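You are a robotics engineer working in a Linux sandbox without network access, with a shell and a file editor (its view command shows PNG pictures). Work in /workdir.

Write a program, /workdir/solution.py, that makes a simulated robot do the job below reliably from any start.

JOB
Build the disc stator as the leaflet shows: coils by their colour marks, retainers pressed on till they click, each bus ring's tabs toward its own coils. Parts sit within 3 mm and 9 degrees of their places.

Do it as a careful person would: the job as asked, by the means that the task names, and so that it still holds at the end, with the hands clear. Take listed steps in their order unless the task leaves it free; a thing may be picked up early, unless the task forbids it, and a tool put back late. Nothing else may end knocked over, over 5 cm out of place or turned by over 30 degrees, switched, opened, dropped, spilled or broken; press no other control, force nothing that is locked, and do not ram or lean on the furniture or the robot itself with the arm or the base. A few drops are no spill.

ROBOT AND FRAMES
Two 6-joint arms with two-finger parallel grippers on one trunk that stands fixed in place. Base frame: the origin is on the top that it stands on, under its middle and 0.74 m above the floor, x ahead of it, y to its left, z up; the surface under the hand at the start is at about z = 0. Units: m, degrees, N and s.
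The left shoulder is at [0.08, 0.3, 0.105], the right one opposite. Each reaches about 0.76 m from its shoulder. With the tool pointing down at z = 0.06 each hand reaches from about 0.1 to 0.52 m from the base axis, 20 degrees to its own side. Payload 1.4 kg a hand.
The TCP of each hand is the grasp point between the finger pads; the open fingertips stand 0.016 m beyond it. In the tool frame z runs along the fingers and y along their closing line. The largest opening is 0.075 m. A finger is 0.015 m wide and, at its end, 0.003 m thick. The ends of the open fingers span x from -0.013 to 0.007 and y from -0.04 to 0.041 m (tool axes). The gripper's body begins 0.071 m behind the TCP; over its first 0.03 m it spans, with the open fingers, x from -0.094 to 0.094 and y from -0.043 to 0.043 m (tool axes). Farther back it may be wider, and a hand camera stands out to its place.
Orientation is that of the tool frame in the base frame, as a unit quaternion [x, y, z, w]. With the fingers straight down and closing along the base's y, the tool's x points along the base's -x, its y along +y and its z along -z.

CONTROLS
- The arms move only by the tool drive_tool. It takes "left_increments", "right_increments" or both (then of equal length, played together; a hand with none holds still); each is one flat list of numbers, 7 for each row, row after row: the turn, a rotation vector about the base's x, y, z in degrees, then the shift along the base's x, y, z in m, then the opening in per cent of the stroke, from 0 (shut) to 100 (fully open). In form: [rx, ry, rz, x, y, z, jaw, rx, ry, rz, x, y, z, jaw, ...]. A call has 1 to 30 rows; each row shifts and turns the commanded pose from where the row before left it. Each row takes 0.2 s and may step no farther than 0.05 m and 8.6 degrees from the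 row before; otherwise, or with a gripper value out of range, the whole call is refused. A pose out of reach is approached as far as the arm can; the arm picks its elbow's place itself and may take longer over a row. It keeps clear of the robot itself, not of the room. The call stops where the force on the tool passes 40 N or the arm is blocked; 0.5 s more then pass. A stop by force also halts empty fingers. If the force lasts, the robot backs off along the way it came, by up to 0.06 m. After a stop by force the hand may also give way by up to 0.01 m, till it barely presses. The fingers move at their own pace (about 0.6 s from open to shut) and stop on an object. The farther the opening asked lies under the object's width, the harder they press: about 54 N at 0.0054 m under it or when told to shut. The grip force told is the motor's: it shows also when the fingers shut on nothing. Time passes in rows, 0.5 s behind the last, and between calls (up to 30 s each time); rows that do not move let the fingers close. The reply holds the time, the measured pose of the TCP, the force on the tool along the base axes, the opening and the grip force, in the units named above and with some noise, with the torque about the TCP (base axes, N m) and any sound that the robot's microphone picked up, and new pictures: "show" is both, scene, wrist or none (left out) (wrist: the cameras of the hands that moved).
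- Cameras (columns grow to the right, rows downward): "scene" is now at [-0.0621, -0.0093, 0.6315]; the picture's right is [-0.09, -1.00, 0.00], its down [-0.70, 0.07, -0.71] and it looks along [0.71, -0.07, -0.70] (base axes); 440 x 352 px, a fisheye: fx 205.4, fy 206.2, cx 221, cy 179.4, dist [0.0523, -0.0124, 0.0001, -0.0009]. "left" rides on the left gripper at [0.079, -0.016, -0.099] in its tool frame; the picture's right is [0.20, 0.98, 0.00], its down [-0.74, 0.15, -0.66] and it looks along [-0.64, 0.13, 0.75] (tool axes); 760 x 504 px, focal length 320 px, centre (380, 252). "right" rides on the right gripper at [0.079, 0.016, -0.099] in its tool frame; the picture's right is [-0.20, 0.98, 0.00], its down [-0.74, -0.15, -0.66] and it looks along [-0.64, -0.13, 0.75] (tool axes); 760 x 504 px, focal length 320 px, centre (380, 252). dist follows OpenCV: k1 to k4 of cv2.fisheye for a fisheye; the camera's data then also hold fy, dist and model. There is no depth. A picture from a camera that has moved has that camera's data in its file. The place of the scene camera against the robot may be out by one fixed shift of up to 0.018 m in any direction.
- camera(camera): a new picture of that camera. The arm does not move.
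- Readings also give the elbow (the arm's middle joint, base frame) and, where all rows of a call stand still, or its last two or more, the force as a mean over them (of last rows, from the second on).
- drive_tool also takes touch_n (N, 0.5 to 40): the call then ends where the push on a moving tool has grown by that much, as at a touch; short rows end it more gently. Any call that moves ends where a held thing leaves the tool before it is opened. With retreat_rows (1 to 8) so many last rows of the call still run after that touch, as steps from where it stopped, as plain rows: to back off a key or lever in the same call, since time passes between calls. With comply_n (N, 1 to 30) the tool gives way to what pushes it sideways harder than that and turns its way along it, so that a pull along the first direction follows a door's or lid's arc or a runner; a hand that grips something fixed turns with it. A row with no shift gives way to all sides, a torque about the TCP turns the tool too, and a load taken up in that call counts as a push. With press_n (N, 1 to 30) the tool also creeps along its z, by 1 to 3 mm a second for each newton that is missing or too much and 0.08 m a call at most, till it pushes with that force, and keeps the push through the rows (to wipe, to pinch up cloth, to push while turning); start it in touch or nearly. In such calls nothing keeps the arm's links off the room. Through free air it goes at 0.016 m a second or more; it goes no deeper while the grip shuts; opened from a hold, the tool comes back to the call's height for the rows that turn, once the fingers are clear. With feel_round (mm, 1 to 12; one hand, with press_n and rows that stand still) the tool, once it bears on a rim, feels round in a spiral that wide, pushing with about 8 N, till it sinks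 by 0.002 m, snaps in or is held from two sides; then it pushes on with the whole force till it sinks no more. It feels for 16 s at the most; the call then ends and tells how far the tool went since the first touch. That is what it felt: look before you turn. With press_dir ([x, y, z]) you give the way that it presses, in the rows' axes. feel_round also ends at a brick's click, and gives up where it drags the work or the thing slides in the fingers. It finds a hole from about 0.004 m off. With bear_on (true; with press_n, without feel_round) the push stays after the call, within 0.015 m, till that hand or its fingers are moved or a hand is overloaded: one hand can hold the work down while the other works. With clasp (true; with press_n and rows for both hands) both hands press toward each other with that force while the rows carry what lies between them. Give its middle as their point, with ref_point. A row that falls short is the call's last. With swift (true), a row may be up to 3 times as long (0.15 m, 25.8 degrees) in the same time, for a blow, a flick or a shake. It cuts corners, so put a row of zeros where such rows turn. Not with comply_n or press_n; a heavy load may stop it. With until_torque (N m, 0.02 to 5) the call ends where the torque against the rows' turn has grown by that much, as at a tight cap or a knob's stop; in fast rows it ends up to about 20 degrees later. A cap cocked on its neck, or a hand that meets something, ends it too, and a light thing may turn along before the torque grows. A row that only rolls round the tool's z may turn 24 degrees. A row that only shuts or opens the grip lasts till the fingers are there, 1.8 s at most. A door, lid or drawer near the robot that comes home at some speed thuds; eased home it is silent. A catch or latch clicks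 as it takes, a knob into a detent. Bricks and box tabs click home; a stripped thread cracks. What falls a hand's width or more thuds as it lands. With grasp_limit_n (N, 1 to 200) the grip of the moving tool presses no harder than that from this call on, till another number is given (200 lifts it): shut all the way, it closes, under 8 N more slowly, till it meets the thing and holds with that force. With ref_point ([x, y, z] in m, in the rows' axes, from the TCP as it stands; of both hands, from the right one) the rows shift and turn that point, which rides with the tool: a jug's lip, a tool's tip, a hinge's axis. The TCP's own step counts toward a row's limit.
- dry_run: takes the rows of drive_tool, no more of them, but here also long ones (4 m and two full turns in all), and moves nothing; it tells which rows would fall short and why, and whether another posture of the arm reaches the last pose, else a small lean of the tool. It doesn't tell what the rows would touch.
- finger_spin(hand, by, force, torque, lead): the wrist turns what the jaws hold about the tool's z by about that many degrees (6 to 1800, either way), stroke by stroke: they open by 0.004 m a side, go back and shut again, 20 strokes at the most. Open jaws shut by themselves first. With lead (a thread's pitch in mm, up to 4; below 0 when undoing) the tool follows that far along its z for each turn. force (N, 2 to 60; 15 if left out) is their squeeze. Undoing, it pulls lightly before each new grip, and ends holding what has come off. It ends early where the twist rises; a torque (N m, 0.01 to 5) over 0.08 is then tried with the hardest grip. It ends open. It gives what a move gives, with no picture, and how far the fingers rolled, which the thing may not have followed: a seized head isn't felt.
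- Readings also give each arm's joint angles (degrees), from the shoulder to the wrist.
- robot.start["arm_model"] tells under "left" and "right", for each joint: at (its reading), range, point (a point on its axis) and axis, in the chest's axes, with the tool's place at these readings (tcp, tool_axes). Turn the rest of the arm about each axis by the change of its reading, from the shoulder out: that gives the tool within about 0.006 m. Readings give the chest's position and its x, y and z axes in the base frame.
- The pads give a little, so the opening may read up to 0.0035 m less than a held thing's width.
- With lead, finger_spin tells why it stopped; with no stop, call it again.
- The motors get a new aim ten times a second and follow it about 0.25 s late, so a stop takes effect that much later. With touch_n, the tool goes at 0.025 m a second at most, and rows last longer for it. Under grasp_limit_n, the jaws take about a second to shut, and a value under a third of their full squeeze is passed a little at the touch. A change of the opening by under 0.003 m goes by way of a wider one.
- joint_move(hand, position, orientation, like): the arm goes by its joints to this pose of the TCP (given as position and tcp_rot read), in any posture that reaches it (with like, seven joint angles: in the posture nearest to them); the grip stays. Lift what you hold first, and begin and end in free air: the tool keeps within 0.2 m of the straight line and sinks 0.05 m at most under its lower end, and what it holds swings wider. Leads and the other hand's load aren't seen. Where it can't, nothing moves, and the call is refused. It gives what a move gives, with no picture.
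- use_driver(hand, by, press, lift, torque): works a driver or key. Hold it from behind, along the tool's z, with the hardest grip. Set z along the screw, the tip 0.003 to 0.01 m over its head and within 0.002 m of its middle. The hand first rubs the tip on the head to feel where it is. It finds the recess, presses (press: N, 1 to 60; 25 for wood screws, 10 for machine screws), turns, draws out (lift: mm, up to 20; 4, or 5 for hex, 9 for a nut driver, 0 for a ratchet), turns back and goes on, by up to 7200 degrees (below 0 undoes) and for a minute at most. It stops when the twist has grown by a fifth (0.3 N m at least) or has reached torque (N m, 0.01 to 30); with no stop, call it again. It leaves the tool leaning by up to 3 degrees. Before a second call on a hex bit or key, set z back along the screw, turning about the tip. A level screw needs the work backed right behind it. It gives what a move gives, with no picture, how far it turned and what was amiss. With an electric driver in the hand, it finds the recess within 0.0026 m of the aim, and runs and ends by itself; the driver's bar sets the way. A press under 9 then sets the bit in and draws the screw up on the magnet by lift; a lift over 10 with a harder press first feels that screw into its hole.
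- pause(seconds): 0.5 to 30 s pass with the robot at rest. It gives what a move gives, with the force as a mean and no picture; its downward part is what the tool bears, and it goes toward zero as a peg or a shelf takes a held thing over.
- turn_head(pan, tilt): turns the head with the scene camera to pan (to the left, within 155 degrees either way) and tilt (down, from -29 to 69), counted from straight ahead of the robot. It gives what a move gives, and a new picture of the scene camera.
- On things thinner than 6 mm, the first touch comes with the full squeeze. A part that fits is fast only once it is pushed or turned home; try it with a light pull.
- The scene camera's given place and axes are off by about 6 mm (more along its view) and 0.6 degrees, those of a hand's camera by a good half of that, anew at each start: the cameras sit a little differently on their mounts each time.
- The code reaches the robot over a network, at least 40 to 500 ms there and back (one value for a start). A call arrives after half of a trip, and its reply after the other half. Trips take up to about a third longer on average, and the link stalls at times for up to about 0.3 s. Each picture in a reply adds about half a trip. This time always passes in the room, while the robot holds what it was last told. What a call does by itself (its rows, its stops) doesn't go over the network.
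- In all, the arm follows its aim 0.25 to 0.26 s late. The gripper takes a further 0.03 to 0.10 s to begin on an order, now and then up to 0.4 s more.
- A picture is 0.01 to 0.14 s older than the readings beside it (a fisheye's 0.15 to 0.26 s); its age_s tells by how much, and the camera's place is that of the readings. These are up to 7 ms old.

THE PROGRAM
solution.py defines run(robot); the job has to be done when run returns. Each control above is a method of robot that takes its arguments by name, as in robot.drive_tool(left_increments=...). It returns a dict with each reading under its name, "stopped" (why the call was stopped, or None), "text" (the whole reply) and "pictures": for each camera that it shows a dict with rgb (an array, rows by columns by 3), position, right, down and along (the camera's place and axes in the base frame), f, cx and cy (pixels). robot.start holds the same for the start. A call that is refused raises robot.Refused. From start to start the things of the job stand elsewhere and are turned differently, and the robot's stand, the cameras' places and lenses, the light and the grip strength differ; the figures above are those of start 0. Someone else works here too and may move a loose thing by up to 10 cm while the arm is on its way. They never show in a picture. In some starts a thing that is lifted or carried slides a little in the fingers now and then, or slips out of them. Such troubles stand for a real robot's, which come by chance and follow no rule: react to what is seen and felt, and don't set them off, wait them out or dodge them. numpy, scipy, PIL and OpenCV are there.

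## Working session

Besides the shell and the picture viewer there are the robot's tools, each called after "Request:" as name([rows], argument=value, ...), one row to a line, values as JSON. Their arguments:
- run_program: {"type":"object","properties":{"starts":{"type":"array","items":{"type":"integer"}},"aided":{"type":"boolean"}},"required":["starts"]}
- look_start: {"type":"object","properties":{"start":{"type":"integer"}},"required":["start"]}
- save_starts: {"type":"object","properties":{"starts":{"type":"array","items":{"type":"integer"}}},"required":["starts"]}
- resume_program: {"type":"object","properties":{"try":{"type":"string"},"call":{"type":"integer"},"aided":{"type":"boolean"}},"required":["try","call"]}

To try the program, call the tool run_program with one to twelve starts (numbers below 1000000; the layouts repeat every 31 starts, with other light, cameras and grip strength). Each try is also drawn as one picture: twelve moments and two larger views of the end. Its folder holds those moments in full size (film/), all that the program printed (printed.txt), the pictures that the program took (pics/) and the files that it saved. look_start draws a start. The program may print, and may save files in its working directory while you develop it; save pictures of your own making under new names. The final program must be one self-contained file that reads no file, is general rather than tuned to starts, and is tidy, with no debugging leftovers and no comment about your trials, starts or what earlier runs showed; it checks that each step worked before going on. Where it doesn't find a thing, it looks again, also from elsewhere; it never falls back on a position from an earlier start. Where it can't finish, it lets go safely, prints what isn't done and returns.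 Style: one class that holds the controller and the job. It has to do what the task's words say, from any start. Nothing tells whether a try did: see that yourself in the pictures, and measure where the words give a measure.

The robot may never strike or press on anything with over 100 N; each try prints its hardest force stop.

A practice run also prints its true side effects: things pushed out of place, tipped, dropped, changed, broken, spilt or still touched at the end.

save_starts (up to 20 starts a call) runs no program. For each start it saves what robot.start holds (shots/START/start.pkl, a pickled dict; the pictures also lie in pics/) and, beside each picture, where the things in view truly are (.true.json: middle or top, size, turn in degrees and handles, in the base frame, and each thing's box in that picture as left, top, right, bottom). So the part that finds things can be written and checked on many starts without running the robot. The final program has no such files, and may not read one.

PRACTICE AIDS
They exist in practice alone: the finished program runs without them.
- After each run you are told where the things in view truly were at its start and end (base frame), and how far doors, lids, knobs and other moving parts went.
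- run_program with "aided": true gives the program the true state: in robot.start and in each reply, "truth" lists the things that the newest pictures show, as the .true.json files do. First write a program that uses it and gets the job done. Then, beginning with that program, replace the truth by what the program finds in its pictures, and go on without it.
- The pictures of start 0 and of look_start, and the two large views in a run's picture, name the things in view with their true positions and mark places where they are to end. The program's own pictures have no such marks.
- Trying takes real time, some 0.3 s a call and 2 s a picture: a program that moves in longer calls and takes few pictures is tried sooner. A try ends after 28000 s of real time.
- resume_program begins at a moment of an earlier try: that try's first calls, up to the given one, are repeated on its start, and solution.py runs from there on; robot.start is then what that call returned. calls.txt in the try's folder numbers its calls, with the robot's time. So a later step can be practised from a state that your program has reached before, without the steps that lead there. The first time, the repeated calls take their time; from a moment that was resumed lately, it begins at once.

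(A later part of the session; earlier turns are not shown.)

Request:
run_program(starts=[1,5])

```text
start 1: the program ran to its end; ended at 148 s after 100 calls; force stops 0; side effects: none; picture: runs/009_start1/film.png
truly, at the start (base frame, m): red coil middle [0.224, 0.243, 0.016], turned 8.0 degrees; yellow coil middle [0.302, 0.325, 0.016], turned 178.0 degrees; blue coil middle [0.373, 0.343, 0.016], turned 87.0 degrees; blue coil middle [0.403, 0.248, 0.016], turned -39.0 degrees; red coil middle [0.558, 0.39, 0.016], turned -25.0 degrees; yellow coil middle [0.414, 0.439, 0.016], turned -110.0 degrees; red bus ring middle [0.429, -0.221, 0.004], turned 72.0 degrees; yellow bus ring middle [0.295, -0.336, 0.004], turned 30.0 degrees; blue bus ring middle [0.221, -0.226, 0.004], turned -7.0 degrees; coil retainer middle [0.196, -0.064, 0.006], turned -165.0 degrees; coil retainer middle [0.255, -0.094, 0.006], turned -76.0 degrees; coil retainer middle [0.366, -0.053, 0.006], turned 152.0 degrees; coil retainer middle [0.437, -0.066, 0.006], turned 166.0 degrees; coil retainer middle [0.33, -0.124, 0.006], turned 126.0 degrees; coil retainer middle [0.487, -0.064, 0.006], turned -92.0 degrees; stator yoke middle [0.32, 0.08, 0.034], turned -90.0 degrees
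truly, at the end (base frame, m): red coil middle [0.224, 0.243, 0.016], turned 8.0 degrees; yellow coil middle [0.302, 0.325, 0.016], turned 178.0 degrees; blue coil middle [0.373, 0.343, 0.016], turned 87.0 degrees; blue coil middle [0.403, 0.248, 0.016], turned -39.0 degrees; red coil middle [0.558, 0.39, 0.016], turned -25.0 degrees; yellow coil middle [0.414, 0.439, 0.016], turned -110.0 degrees; red bus ring middle [0.429, -0.221, 0.004], turned 72.0 degrees; yellow bus ring middle [0.295, -0.336, 0.004], turned 30.0 degrees; blue bus ring middle [0.221, -0.226, 0.004], turned -7.0 degrees; coil retainer middle [0.437, -0.066, 0.006], turned 166.0 degrees; coil retainer middle [0.487, -0.064, 0.006], turned -92.0 degrees; stator yoke middle [0.32, 0.08, 0.034], turned -90.0 degrees; leaflet middle [0.639, 0.06, 0.133], turned -94.0 degrees
0.1277, -0.0004, 0.0173]
left_tcp_rot: [0.501, 0.866, -0.002, 0.001]
left_ft_force: [2.0, -2.5, 19.9]
left_mean force: [1.14, -2.19, 18.98]
left_wrist_torque: [-0.12, -0.11, 0.01]
left_grip_width: 0.0
left_grasp_force: 38.9
left_joint angles: [75.1, 21.1, 0.0, 104.4, 54.2, 89.9, 15.1]
left_elbow: [0.0904, 0.1898, 0.3515]
right_position: [0.3981, -0.2975, 0.1311]
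right_tcp_rot: [0.003, 1.0, 0.004, 0.001]
right_ft_force: [0.2, -0.6, 0.3]
right_mean force: [0.08, -0.15, 0.05]
right_wrist_torque: [-0.02, -0.05, 0.05]
right_grip_width: 0.075
right_grasp_force: 0.0
right_joint angles: [0.2, 24.8, 0.0, 72.9, 82.2, 89.6, 0.5]
right_elbow: [0.1905, -0.3029, 0.3437]
left joints allow a turn about the tool's z of: [80.0, -100.0]
chest position: [0.0, 0.0001, 0.1051]
chest axes: [[1.0, 0.0, 0.0001], [0.0, 1.0, 0.0], [-0.0001, 0.0, 1.0]]
head pan, tilt: [-8.4, 68.8]
time: 146.2
left_position: [0.1276, -0.0004, 0.0173]
left_tcp_rot: [0.501, 0.866, -0.002, 0.001]
left_ft_force: [0.8, -2.2, 20.2]
left_mean force: [1.45, -2.26, 20.74]
left_wrist_torque: [-0.12, -0.04, 0.02]
left_grip_width: 0.0
left_grasp_force: 39.1
left_joint angles: [75.1, 21.1, 0.0, 104.5, 54.2, 89.9, 15.1]
left_elbow: [0.0904, 0.1898, 0.3515]
right_position: [0.3981, -0.2975, 0.1311]
right_tcp_rot: [0.003, 1.0, 0.004, 0.001]
right_ft_force: [1.1, 0.7, 0.0]
right_mean force: [-0.07, 0.07, -0.09]
right_wrist_torque: [0.02, 0.02, 0.01]
right_grip_width: 0.075
right_grasp_force: 0.1
right_joint angles: [0.2, 24.8, 0.0, 72.9, 82.2, 89.6, 0.5]
right_elbow: [0.1905, -0.3029, 0.3437]
chest position: [0.0, 0.0001, 0.1051]
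chest axes: [[1.0, 0.0, 0.0001], [0.0, 1.0, 0.0], [-0.0001, 0.0, 1.0]]
head pan, tilt: [-8.4, 68.8]
time: 148.1
left_position: [0.1269, -0.001, 0.0385]
left_tcp_rot: [0.502, 0.865, 0.0, -0.001]
left_ft_force: [0.6, -0.3, -0.7]
left_wrist_torque: [-0.02, 0.0, -0.01]
left_grip_width: 0.0
left_grasp_force: 39.8
left_joint angles: [75.2, 19.9, 0.0, 101.1, 59.1, 89.9, 15.0]
left_elbow: [0.0867, 0.1972, 0.3548]
right_position: [0.3981, -0.2975, 0.1311]
right_tcp_rot: [0.003, 1.0, 0.004, 0.001]
right_ft_force: [-0.2, 0.6, 0.2]
right_wrist_torque: [0.04, 0.02, 0.0]
right_grip_width: 0.075
right_grasp_force: 0.0
right_joint angles: [0.2, 24.8, 0.0, 72.9, 82.2, 89.6, 0.5]
right_elbow: [0.1905, -0.3029, 0.3437]
left joints allow a turn about the tool's z of: [100.0, -100.0]
chest position: [0.0, 0.0001, 0.1051]
chest axes: [[1.0, 0.0, 0.0], [0.0, 1.0, 0.0], [0.0, 0.0, 1.0]]
head pan, tilt: [-8.4, 68.8]

start 5: the program ran to its end; ended at 125 s after 100 calls; force stops 0; side effects: none; picture: runs/009_start5/film.png
truly, at the start (base frame, m): red coil middle [0.287, 0.267, 0.016], turned 101.0 degrees; yellow coil middle [0.165, 0.292, 0.016], turned -55.0 degrees; blue coil middle [0.4, 0.26, 0.016], turned 68.0 degrees; red coil middle [0.483, 0.348, 0.016], turned -85.0 degrees; yellow coil middle [0.42, 0.479, 0.016], turned 3.0 degrees; red bus ring middle [0.418, -0.234, 0.004], turned -8.0 degrees; yellow bus ring middle [0.374, -0.352, 0.004], turned 46.0 degrees; blue bus ring middle [0.197, -0.261, 0.004], turned -12.0 degrees; coil retainer middle [0.222, -0.133, 0.006], turned -179.0 degrees; coil retainer middle [0.164, -0.069, 0.006], turned -150.0 degrees; coil retainer middle [0.372, -0.077, 0.006], turned -155.0 degrees; coil retainer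 middle [0.327, -0.225, 0.006], turned -116.0 degrees; coil retainer middle [0.446, 0.044, 0.006], turned -85.0 degrees; coil retainer middle [0.502, -0.108, 0.006], turned -122.0 degrees; stator yoke middle [0.32, 0.08, 0.034], turned -90.0 degrees; leaflet middle [0.642, 0.182, 0.133], turned -94.0 degrees
truly, at the end (base frame, m): red coil middle [0.287, 0.267, 0.016], turned 101.0 degrees; yellow coil middle [0.165, 0.292, 0.016], turned -55.0 degrees; blue coil middle [0.4, 0.26, 0.016], turned 68.0 degrees; red coil middle [0.483, 0.348, 0.016], turned -85.0 degrees; yellow coil middle [0.42, 0.479, 0.016], turned 3.0 degrees; red bus ring middle [0.418, -0.234, 0.004], turned -8.0 degrees; yellow bus ring middle [0.374, -0.352, 0.004], turned 46.0 degrees; blue bus ring middle [0.197, -0.261, 0.004], turned -12.0 degrees; coil retainer middle [0.222, -0.133, 0.006], turned -179.0 degrees; coil retainer middle [0.372, -0.077, 0.006], turned -155.0 degrees; coil retainer middle [0.446, 0.044, 0.006], turned -85.0 degrees; coil retainer middle [0.502, -0.108, 0.006], turned -122.0 degrees; stator yoke middle [0.32, 0.08, 0.034], turned -90.0 degrees
9
left_position: [0.1295, 0.0, 0.0166]
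left_tcp_rot: [0.501, 0.865, 0.001, 0.0]
left_ft_force: [0.8, -2.4, 19.3]
left_mean force: [1.62, -2.88, 19.13]
left_wrist_torque: [0.1, -0.03, 0.0]
left_grip_width: 0.0
left_grasp_force: 41.1
left_joint angles: [74.9, 21.4, 0.0, 104.3, 54.4, 90.1, 14.7]
left_elbow: [0.0908, 0.1905, 0.3514]
right_position: [0.3989, -0.2974, 0.1308]
right_tcp_rot: [0.003, 1.0, 0.002, 0.002]
right_ft_force: [1.8, 0.1, -0.8]
right_mean force: [0.0, 0.17, -0.05]
right_wrist_torque: [0.0, 0.02, 0.02]
right_grip_width: 0.0747
right_grasp_force: 0.0
right_joint angles: [0.2, 24.9, 0.0, 72.7, 82.1, 89.8, 0.5]
right_elbow: [0.1894, -0.2989, 0.3454]
left joints allow a turn about the tool's z of: [80.0, -100.0]
chest position: [0.0001, 0.0002, 0.1049]
chest axes: [[1.0, 0.0, 0.0001], [0.0, 1.0, 0.0], [-0.0001, 0.0, 1.0]]
head pan, tilt: [9.3, 68.8]
time: 123.5
left_position: [0.1295, 0.0, 0.0166]
left_tcp_rot: [0.501, 0.865, 0.001, 0.0]
left_ft_force: [1.4, -3.2, 20.1]
left_mean force: [1.5, -3.31, 20.06]
left_wrist_torque: [0.09, 0.02, 0.0]
left_grip_width: 0.0
left_grasp_force: 41.5
left_joint angles: [74.9, 21.3, 0.0, 104.3, 54.4, 90.1, 14.7]
left_elbow: [0.0908, 0.1905, 0.3514]
right_position: [0.3989, -0.2974, 0.1308]
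right_tcp_rot: [0.003, 1.0, 0.002, 0.002]
right_ft_force: [0.3, 0.1, 0.0]
right_mean force: [-0.1, 0.12, -0.26]
right_wrist_torque: [-0.01, 0.0, 0.03]
right_grip_width: 0.0747
right_grasp_force: 0.0
right_joint angles: [0.2, 24.9, 0.0, 72.7, 82.1, 89.8, 0.5]
right_elbow: [0.1894, -0.2989, 0.3454]
chest position: [0.0001, 0.0002, 0.1049]
chest axes: [[1.0, 0.0, 0.0001], [0.0, 1.0, 0.0], [-0.0001, 0.0, 1.0]]
head pan, tilt: [9.3, 68.8]
time: 125.2
left_position: [0.1303, -0.0013, 0.037]
left_tcp_rot: [0.501, 0.866, 0.001, 0.0]
left_ft_force: [-1.0, 1.1, -1.0]
left_wrist_torque: [0.0, -0.04, 0.0]
left_grip_width: 0.0
left_grasp_force: 41.4
left_joint angles: [74.8, 20.3, 0.0, 100.9, 59.0, 90.1, 14.7]
left_elbow: [0.0887, 0.1918, 0.353]
right_position: [0.3989, -0.2974, 0.1308]
right_tcp_rot: [0.003, 1.0, 0.002, 0.002]
right_ft_force: [0.4, -0.4, -0.5]
right_wrist_torque: [0.02, -0.01, 0.01]
right_grip_width: 0.0747
right_grasp_force: 0.0
right_joint angles: [0.2, 24.9, 0.0, 72.7, 82.1, 89.8, 0.5]
right_elbow: [0.1894, -0.2989, 0.3454]
left joints allow a turn about the tool's z of: [140.0, -100.0]
chest position: [0.0001, 0.0002, 0.1049]
chest axes: [[1.0, 0.0, 0.0], [0.0, 1.0, 0.0], [0.0, 0.0, 1.0]]
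head pan, tilt: [9.3, 68.8]
```

```bash
cd /workdir; for s in 1 5; do grep -v -E '^(right|left_[a-eh-z]|chest|head|left j|left_g)' runs/009_start$s/printed.txt | head -110; done; grep -E 'left_position|stopp|touch|press' runs/009_start1/printed.txt
```

```text
left t 2.3 cmd [0.3  0.12 0.1 ] err mm [-1.7  0.9  0.1] rot err [-0.08  0.14 -0.27] F [0.3, 0.4, 0.5] w 0.0749 None
creep
2.3 [-0.01  0.35 -0.45  0.02  0.15  0.26]
4.6 [ 0.02  0.28 -0.4  -0.06  0.19  0.28]
6.9 [ 0.02  0.28 -0.42 -0.04  0.19  0.28]
9.2 [ 0.01  0.3  -0.44 -0.03  0.19  0.27]
slow steps
0.15 [ 0.05  0.26 -0.3   0.28  0.23  0.32] [-1.0, 1.6, 0.0]
0.15 [ 0.01  0.06 -0.26  0.22  0.27  0.03] [0.9, -1.3, 0.3]
0.15 [-0.04  0.11 -0.25  0.33  0.29  0.22] [-0.9, 0.4, -0.5]
0.15 [ 0.11  0.32 -0.34  0.35  0.31  0.27] [-1.2, 0.3, -0.6]
0.15 [ 0.23  0.22 -0.25  0.31  0.42  0.49] [-0.3, 1.3, 0.2]
0.15 [ 0.14  0.39 -0.66  0.54  0.38  0.39] [0.0, 0.7, -0.4]
0.15 [-0.1   0.5  -0.69  0.67  0.27  0.26] [-0.5, 0.0, -1.3]
0.15 [-0.09  0.27 -0.17  0.28  0.28  0.15] [-1.2, 0.7, 0.4]
-0.15 [-0.02 -0.03 -0.06  0.07  0.23  0.12] [0.4, -1.0, 0.2]
-0.15 [-0.27 -0.11 -0.23  0.08 -0.   -0.03] [0.4, -0.6, -0.9]
-0.15 [-0.2  -0.03 -0.41  0.17  0.03 -0.2 ] [-0.1, -0.4, -0.4]
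-0.15 [-0.13  0.   -0.26  0.01 -0.19 -0.35] [-0.4, 0.2, -1.1]
-0.15 [ 0.05 -0.15  0.01  0.08  0.02 -0.3 ] [1.2, -1.8, 0.1]
-0.15 [-0.1  -0.08 -0.07 -0.1  -0.11 -0.31] [0.4, 0.1, -0.8]
-0.15 [-0.23  0.01 -0.07 -0.16 -0.32 -0.44] [0.4, -1.0, 1.1]
-0.15 [-0.14 -0.09 -0.01 -0.1  -0.17 -0.24] [-1.1, 0.7, -1.0]
0.15 [ 0.02  0.12 -0.32  0.2  -0.05 -0.07] [-0.1, 0.1, 0.1]
0.15 [ 0.04  0.17 -0.2   0.23  0.08  0.06] [0.8, -0.5, 0.3]
0.15 [-0.01  0.14  0.1  -0.04  0.04  0.12] [-0.8, 1.2, -0.1]
0.15 [-0.03 -0.05  0.12  0.12  0.25  0.23] [0.1, -1.0, 0.5]
0.15 [ 0.08  0.28 -0.44  0.28  0.36  0.34] [0.7, -0.5, 0.1]
0.15 [-0.09  0.2  -0.17  0.2   0.29  0.17] [0.1, -0.7, 1.6]
0.15 [ 0.07  0.16 -0.27  0.18  0.44  0.32] [-1.5, 0.9, -0.1]
0.15 [-0.07  0.27 -0.33  0.23  0.37  0.06] [-1.1, 1.2, 0.4]
0.15 [ 0.05  0.03 -0.07 -0.09  0.46 -0.01] [-0.7, 0.9, -0.1]
0.15 [-0.11  0.01 -0.13 -0.04  0.32 -0.33] [-0.2, 0.7, -0.5]
0.15 [ 0.11 -0.04 -0.17  0.01  0.42 -0.19] [1.2, -1.2, 0.0]
0.15 [ 0.12 -0.02 -0.26  0.15  0.49 -0.27] [0.5, -0.6, 0.4]
0.15 [ 0.12  0.04 -0.38  0.18  0.34 -0.21] [2.1, -0.7, 0.1]
0.15 [ 0.05 -0.04 -0.15 -0.06  0.34 -0.33] [1.0, -0.8, -0.6]
0.15 [ 0.06 -0.06 -0.23  0.14  0.51 -0.37] [0.4, -0.9, -0.3]
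0.15 [-0.23 -0.22 -0.06  0.01  0.16 -0.64] [0.6, -0.6, -0.3]
-0.15 [-0.38  0.06 -0.3   0.16  0.11 -0.34] [-0.6, 1.0, -0.8]
-0.15 [-0.28  0.2  -0.31  0.34  0.02 -0.19] [0.3, 0.6, 0.0]
-0.15 [-0.27  0.01 -0.11  0.27 -0.04 -0.13] [-0.6, 0.7, -0.6]
-0.15 [-0.41  0.3  -0.59  0.46 -0.26  0.03] [0.4, -0.7, -0.5]
-0.15 [-0.07  0.34 -0.63  0.58  0.09  0.2 ] [-0.4, 0.1, -0.7]
-0.15 [-0.12  0.2  -0.41  0.5  -0.12  0.34] [-0.6, 0.6, -0.6]
-0.15 [-0.21  0.23 -0.44  0.5  -0.33  0.29] [-1.2, 0.1, -0.4]
-0.15 [-0.2   0.18 -0.39  0.41 -0.14  0.14] [-1.5, 0.6, -1.4]
0.15 [-0.2   0.09 -0.4   0.36  0.02 -0.02] [1.6, -1.2, 0.6]
0.15 [ 0.05  0.19 -0.42  0.13  0.16 -0.07] [0.4, -0.6, -0.4]
0.15 [ 0.05  0.34 -0.62  0.29  0.33 -0.14] [1.5, -0.3, 0.1]
0.15 [ 0.06  0.28 -0.48  0.12  0.33 -0.19] [0.5, -0.6, 0.1]
0.15 [ 0.19  0.08 -0.31  0.    0.49 -0.35] [1.1, -0.2, -0.8]
0.15 [ 0.01  0.07 -0.36 -0.07  0.39 -0.37] [0.3, -0.6, -0.6]
0.15 [-0.1  -0.04 -0.28 -0.03  0.35 -0.56] [0.8, -1.1, 0.4]
0.15 [ 0.    0.01 -0.3   0.05  0.52 -0.62] [1.2, -1.1, -0.4]
ramps
8 2 [ 0.01  0.31 -0.28  0.42  0.42  0.06] [-0.09  0.21 -0.31  0.39  0.36  0.1 ]
8 -2 [-0.35 -0.25 -0.18  0.12 -0.2  -0.51] [-0.34 -0.26 -0.13  0.09 -0.2  -0.5 ]
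8 2 [ 0.1   0.33 -0.28  0.31  0.45  0.15] [ 0.1   0.33 -0.28  0.31  0.45  0.15]
8 -2 [-0.26 -0.06 -0.24 -0.07  0.2  -0.52] [-0.14 -0.07 -0.21 -0.1   0.2  -0.55]
4 1 [-0.17  0.24 -0.33  0.43  0.34 -0.01] [-0.18  0.28 -0.41  0.46  0.34 -0.02]
4 -1 [-0.22 -0.18 -0.38  0.12 -0.26 -0.63] [-0.24 -0.11 -0.45  0.22 -0.3  -0.66]
4 1 [ 0.06  0.37 -0.36  0.64  0.44  0.2 ] [ 0.05  0.39 -0.4   0.66  0.44  0.19]
4 -1 [-0.33 -0.08 -0.3   0.15 -0.35 -0.49] [-0.32 -0.11 -0.24  0.12 -0.35 -0.59]
2 1 [-0.04  0.24 -0.43  0.43  0.37  0.11] [-0.06  0.25 -0.51  0.5   0.37  0.1 ]
2 -1 [-0.18 -0.08 -0.27  0.06 -0.21 -0.34] [-0.16 -0.15 -0.19  0.04 -0.21 -0.32]
2 1 [-0.    0.27 -0.27  0.55  0.49  0.14] [ 0.    0.3  -0.33  0.58  0.49  0.14]
2 -1 [-0.21 -0.02 -0.51  0.24 -0.21 -0.37] [-0.2  -0.07 -0.43  0.2  -0.21 -0.36]
left t 113.8 cmd [0.17 0.   0.1 ] err mm [ 2.4 -1.7 -0.9] rot err [-0.43 -0.28  0.1 ] F [-0.1, 1.8, -0.4] w 0.0 None
left t 115.4 cmd [0.13 0.   0.03] err mm [-1.6 -0.1 -0.7] rot err [ 0.    0.   -0.26] F [-0.3, 0.3, 0.4] w 0.0 None
0.027999999999999997 [0.1293, 0.0004, 0.0269] [0.4, 0.2, 0.4] None
0.026 [0.129, 0.0004, 0.0255] [0.3, -0.7, 0.6] None
0.024 [0.1287, -0.0003, 0.0242] [-0.6, -0.3, -0.2] None
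0.022 [0.128, 0.0004, 0.0213] [-0.3, 1.3, 0.2] None
0.019999999999999997 [0.1287, 0.0001, 0.0205] [-1.1, -0.1, 0.4] None
0.018 [0.1291, 0.0001, 0.0186] [0.1, 3.0, 2.3] None
0.016 [0.1293, 0.0002, 0.0183] [0.3, 0.4, 5.9] None
0.013999999999999999 [0.1287, 0.0001, 0.018] [0.6, -2.3, 13.3] None
0.011999999999999997 [0.1289, 0.0003, 0.0176] [1.0, -2.0, 18.9] None
0.009999999999999998 [0.1284, 0.0004, 0.0175] [0.5, -2.8, 21.1] None
0.008 [0.1284, 0.0004, 0.0173] [1.3, -0.7, 22.0] None
0.005999999999999998 [0.1283, 0.0019, 0.0161] [1.1, -0.7, 24.1] None
0.003999999999999997 [0.1276, 0.0026, 0.015] [1.8, -2.2, 29.3] None
0.0019999999999999983 [0.1275, 0.0032, 0.0133] [1.5, -2.3, 30.6] None
0.0 [0.1276, 0.0033, 0.0123] [2.5, -1.0, 31.2] None
-0.0020000000000000018 [0.1271, 0.0034, 0.012] [2.5, -2.8, 35.8] None
[0.1282, -0.0006, 0.0257]
time: 141.6
left_ft_force: [0.8, -0.2, 0.4]
stopped in row 5 (left hand): the force on the tool changed by as much as was asked; the commanded pose now lies on the row's line, as far along as the tool got
time: 144.4
left_ft_force: [2.0, -2.5, 19.9]
time: 146.2
left_ft_force: [0.8, -2.2, 20.2]
time: 148.1
left_ft_force: [0.6, -0.3, -0.7]
left t 2.2 cmd [0.3  0.12 0.1 ] err mm [-1.5 -0.2  1.4] rot err [ 0.04  0.58 -0.38] F [-0.5, 0.9, -0.3] w 0.0749 None
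creep
2.2 [-0.07 -0.21  0.49 -0.78  0.31  0.31]
4.2 [-0.01 -0.21  0.47 -0.61  0.38  0.12]
6.3 [-0.01 -0.21  0.47 -0.61  0.38  0.12]
8.3 [-0.06 -0.25  0.52 -0.66  0.27  0.07]
slow steps
0.15 [-0.02 -0.27  0.46 -0.38  0.4   0.25] [0.6, 0.8, 0.2]
0.15 [ 0.14  0.04  0.04 -0.18  0.56  0.41] [1.0, -0.3, -0.5]
0.15 [ 0.06  0.16 -0.04 -0.    0.44  0.08] [1.0, -0.9, 0.3]
0.15 [-0.08  0.23 -0.08  0.04  0.25  0.19] [0.2, 0.3, -0.5]
0.15 [-0.11  0.2  -0.1   0.17  0.43  0.15] [-0.4, -0.2, 0.0]
0.15 [-0.13  0.06  0.03  0.1   0.18  0.02] [1.2, -0.4, -0.8]
0.15 [-0.19 -0.12  0.12  0.08  0.2   0.05] [0.1, -0.2, -0.1]
0.15 [-0.21  0.01  0.12 -0.    0.27  0.03] [-1.1, 1.9, -0.7]
-0.15 [-0.15 -0.23  0.22 -0.12  0.29 -0.12] [1.0, 1.0, 0.1]
-0.15 [-0.04 -0.3   0.23 -0.25  0.15 -0.15] [-0.8, -0.5, -0.9]
-0.15 [-0.16 -0.24  0.11 -0.18 -0.07 -0.27] [0.9, 0.0, 0.3]
-0.15 [ 0.05 -0.39  0.31 -0.33  0.   -0.42] [-1.5, 0.5, -1.0]
-0.15 [ 0.   -0.27  0.13 -0.16 -0.   -0.21] [0.7, -0.4, 1.1]
-0.15 [-0.13 -0.16 -0.02 -0.11 -0.22 -0.34] [0.6, -0.1, 0.4]
-0.15 [-0.1  -0.3   0.19 -0.08 -0.22 -0.31] [1.6, -1.5, 0.1]
-0.15 [-0.   -0.41  0.2  -0.27 -0.3  -0.24] [-1.3, 0.9, -1.4]
0.15 [ 0.12 -0.11  0.06  0.01 -0.15 -0.12] [1.0, -1.5, 0.4]
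0.15 [-0.05  0.1  -0.13  0.14 -0.13 -0.03] [1.0, -0.9, 0.6]
0.15 [ 0.03 -0.06  0.09 -0.15  0.16  0.16] [-0.9, 0.2, 0.2]
0.15 [-0.09  0.06 -0.15 -0.02  0.12  0.17] [0.5, 0.3, -1.1]
0.15 [-0.11  0.11 -0.11  0.08  0.26  0.04] [0.0, 0.7, 0.1]
0.15 [-0.13  0.26 -0.11  0.08  0.29  0.12] [1.1, -0.6, 0.7]
0.15 [-0.18  0.28  0.01  0.09  0.32  0.07] [0.7, 0.1, 0.1]
0.15 [-0.22  0.16 -0.01 -0.13  0.32  0.02] [-0.7, 1.0, -0.1]
0.15 [-0.13  0.01  0.15 -0.34  0.37 -0.3 ] [-1.3, 0.4, 0.3]
0.15 [-0.04  0.09 -0.06 -0.14  0.43 -0.41] [-0.3, -0.6, 0.8]
0.15 [-0.05 -0.19  0.15 -0.37  0.27 -0.47] [0.4, -0.9, 0.3]
0.15 [-0.04 -0.25  0.14 -0.34  0.38 -0.65] [0.6, -1.4, 1.1]
0.15 [-0.11 -0.34  0.12 -0.31  0.38 -0.66] [2.1, -1.0, 0.5]
0.15 [-0.13 -0.52  0.23 -0.43  0.42 -0.4 ] [0.7, -0.6, -0.1]
0.15 [-0.23 -0.29  0.03 -0.18  0.14 -0.67] [0.4, -0.7, 0.6]
0.15 [-0.13 -0.46  0.15 -0.29  0.29 -0.64] [1.0, -0.7, 0.4]
-0.15 [-0.29 -0.29 -0.02 -0.13  0.14 -0.5 ] [2.1, -0.9, 0.9]
-0.15 [-0.31 -0.24  0.21 -0.15 -0.06 -0.33] [-0.3, 0.5, 0.3]
-0.15 [-0.36 -0.09  0.07 -0.01 -0.2  -0.45] [-0.4, -0.6, 0.2]
-0.15 [-0.25 -0.06  0.09  0.04 -0.21 -0.29] [-1.2, 0.5, -0.3]
-0.15 [-0.26 -0.01  0.03  0.03 -0.17 -0.11] [-1.5, 1.0, -0.8]
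-0.15 [-0.31  0.11 -0.11  0.09 -0.28  0.03] [-1.4, 0.7, 0.3]
-0.15 [-0.18  0.    0.03  0.   -0.35  0.1 ] [-1.0, 0.9, 0.1]
-0.15 [-0.22  0.18 -0.24  0.28 -0.39  0.25] [0.2, -0.1, 1.0]
0.15 [-0.14 -0.18  0.18 -0.07 -0.3   0.03] [-1.7, 0.6, -0.8]
0.15 [-0.17 -0.35  0.25 -0.27 -0.21 -0.08] [1.4, -1.2, 0.4]
0.15 [-0.16 -0.48  0.39 -0.44 -0.06 -0.23] [0.2, -0.3, -0.3]
0.15 [-0.25 -0.23  0.02 -0.26  0.02 -0.4 ] [1.5, -0.5, 0.2]
0.15 [-0.13 -0.38  0.15 -0.39  0.17 -0.58] [0.8, 0.4, -0.2]
0.15 [-0.18 -0.31  0.11 -0.36  0.23 -0.46] [-0.3, 0.4, -0.6]
0.15 [-0.27 -0.42  0.26 -0.39  0.19 -0.59] [-0.5, -0.3, -0.9]
0.15 [-0.14 -0.51  0.29 -0.37  0.3  -0.77] [1.0, -2.0, 0.1]
ramps
8 2 [-0.11 -0.19  0.15  0.02  0.26 -0.05] [-0.21 -0.14  0.07  0.1   0.12 -0.16]
8 -2 [-0.38 -0.37  0.07 -0.15 -0.26 -0.55] [-0.38 -0.37  0.07 -0.15 -0.26 -0.55]
8 2 [-0.1   0.1  -0.15  0.23  0.43 -0.17] [-0.15  0.07 -0.11  0.22  0.43 -0.07]
8 -2 [-0.28 -0.36 -0.06 -0.24 -0.17 -0.7 ] [-0.1  -0.34 -0.01 -0.3  -0.18 -0.63]
4 1 [-0.05  0.12  0.03  0.02  0.52  0.11] [-0.04  0.13 -0.    0.05  0.52  0.12]
4 -1 [-0.29 -0.3   0.24 -0.26  0.06 -0.55] [-0.25 -0.11 -0.08 -0.03  0.01 -0.65]
4 1 [-0.18  0.22 -0.04  0.2   0.44  0.09] [-0.18  0.25 -0.08  0.21  0.44  0.1 ]
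4 -1 [-0.32 -0.14 -0.05 -0.17 -0.05 -0.59] [-0.32 -0.14 -0.05 -0.17 -0.05 -0.59]
2 1 [-0.2   0.36 -0.24  0.36  0.41 -0.17] [-0.22  0.28 -0.22  0.31  0.45 -0.05]
2 -1 [-0.3  -0.37  0.15 -0.24 -0.26 -0.71] [-0.27 -0.37  0.26 -0.23 -0.3  -0.68]
2 1 [-0.19  0.    0.1   0.08  0.29 -0.18] [-0.2  -0.08  0.06 -0.01  0.37 -0.05]
2 -1 [-0.47 -0.43  0.07 -0.31 -0.17 -0.64] [-0.47 -0.46  0.13 -0.34 -0.17 -0.64]
left t 96.1 cmd [0.17 0.   0.1 ] err mm [-0.8  0.3  0.2] rot err [-0.17 -0.3  -0.16] F [-0.7, 0.9, -0.3] w 0.0 None
left t 97.5 cmd [0.13 0.   0.03] err mm [0.7 0.8 1.6] rot err [ 0.1  -0.06 -0.16] F [0.4, -0.9, -0.2] w 0.0 None
0.027999999999999997 [0.1299, 0.0009, 0.028] [0.3, -0.3, -0.9] None
0.026 [0.1297, 0.0008, 0.0257] [-0.2, 1.5, 0.3] None
0.024 [0.1302, -0.0001, 0.0242] [-0.2, 0.6, -0.1] None
0.022 [0.13, 0.0003, 0.0217] [-0.3, 0.5, -0.4] None
0.019999999999999997 [0.13, -0.0003, 0.0208] [0.1, 0.4, 0.5] None
0.018 [0.13, -0.0004, 0.0185] [-0.5, 0.9, 1.1] None
0.016 [0.1299, -0.0006, 0.0178] [1.3, -1.8, 8.2] None
0.013999999999999999 [0.1299, -0.0007, 0.0175] [1.4, -0.9, 9.1] None
0.011999999999999997 [0.1299, -0.0002, 0.0171] [1.4, -3.2, 16.6] None
0.009999999999999998 [0.1299, -0.0001, 0.0165] [0.9, -3.2, 21.5] None
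0.008 [0.1298, -0.0003, 0.0163] [1.7, -1.6, 23.1] None
0.005999999999999998 [0.1296, 0.0007, 0.0156] [1.4, -1.6, 24.9] None
0.003999999999999997 [0.129, 0.0017, 0.0148] [1.7, -2.8, 28.2] None
0.0019999999999999983 [0.129, 0.0024, 0.0128] [1.7, -1.9, 27.7] None
0.0 [0.1288, 0.0028, 0.0117] [2.3, -2.7, 31.1] None
-0.0020000000000000018 [0.1287, 0.0029, 0.0114] [2.4, -3.8, 35.8] None
[0.13, -0.0004, 0.0266]
time: 119.3
left_ft_force: [-1.1, 1.3, 0.4]
stopped in row 5 (left hand): the force on the tool changed by as much as was asked; the commanded pose now lies on the row's line, as far along as the tool got
time: 121.9
left_ft_force: [0.8, -2.4, 19.3]
time: 123.5
left_ft_force: [1.4, -3.2, 20.1]
time: 125.2
left_ft_force: [-1.0, 1.1, -1.0]
left_position: [0.1278, -0.001, 0.019]
stopped in row 5 (left hand): the force on the tool changed by as much as was asked; the commanded pose now lies on the row's line, as far along as the tool got
left_position: [0.1277, -0.0004, 0.0173]
left_position: [0.1276, -0.0004, 0.0173]
left_position: [0.1269, -0.001, 0.0385]
```

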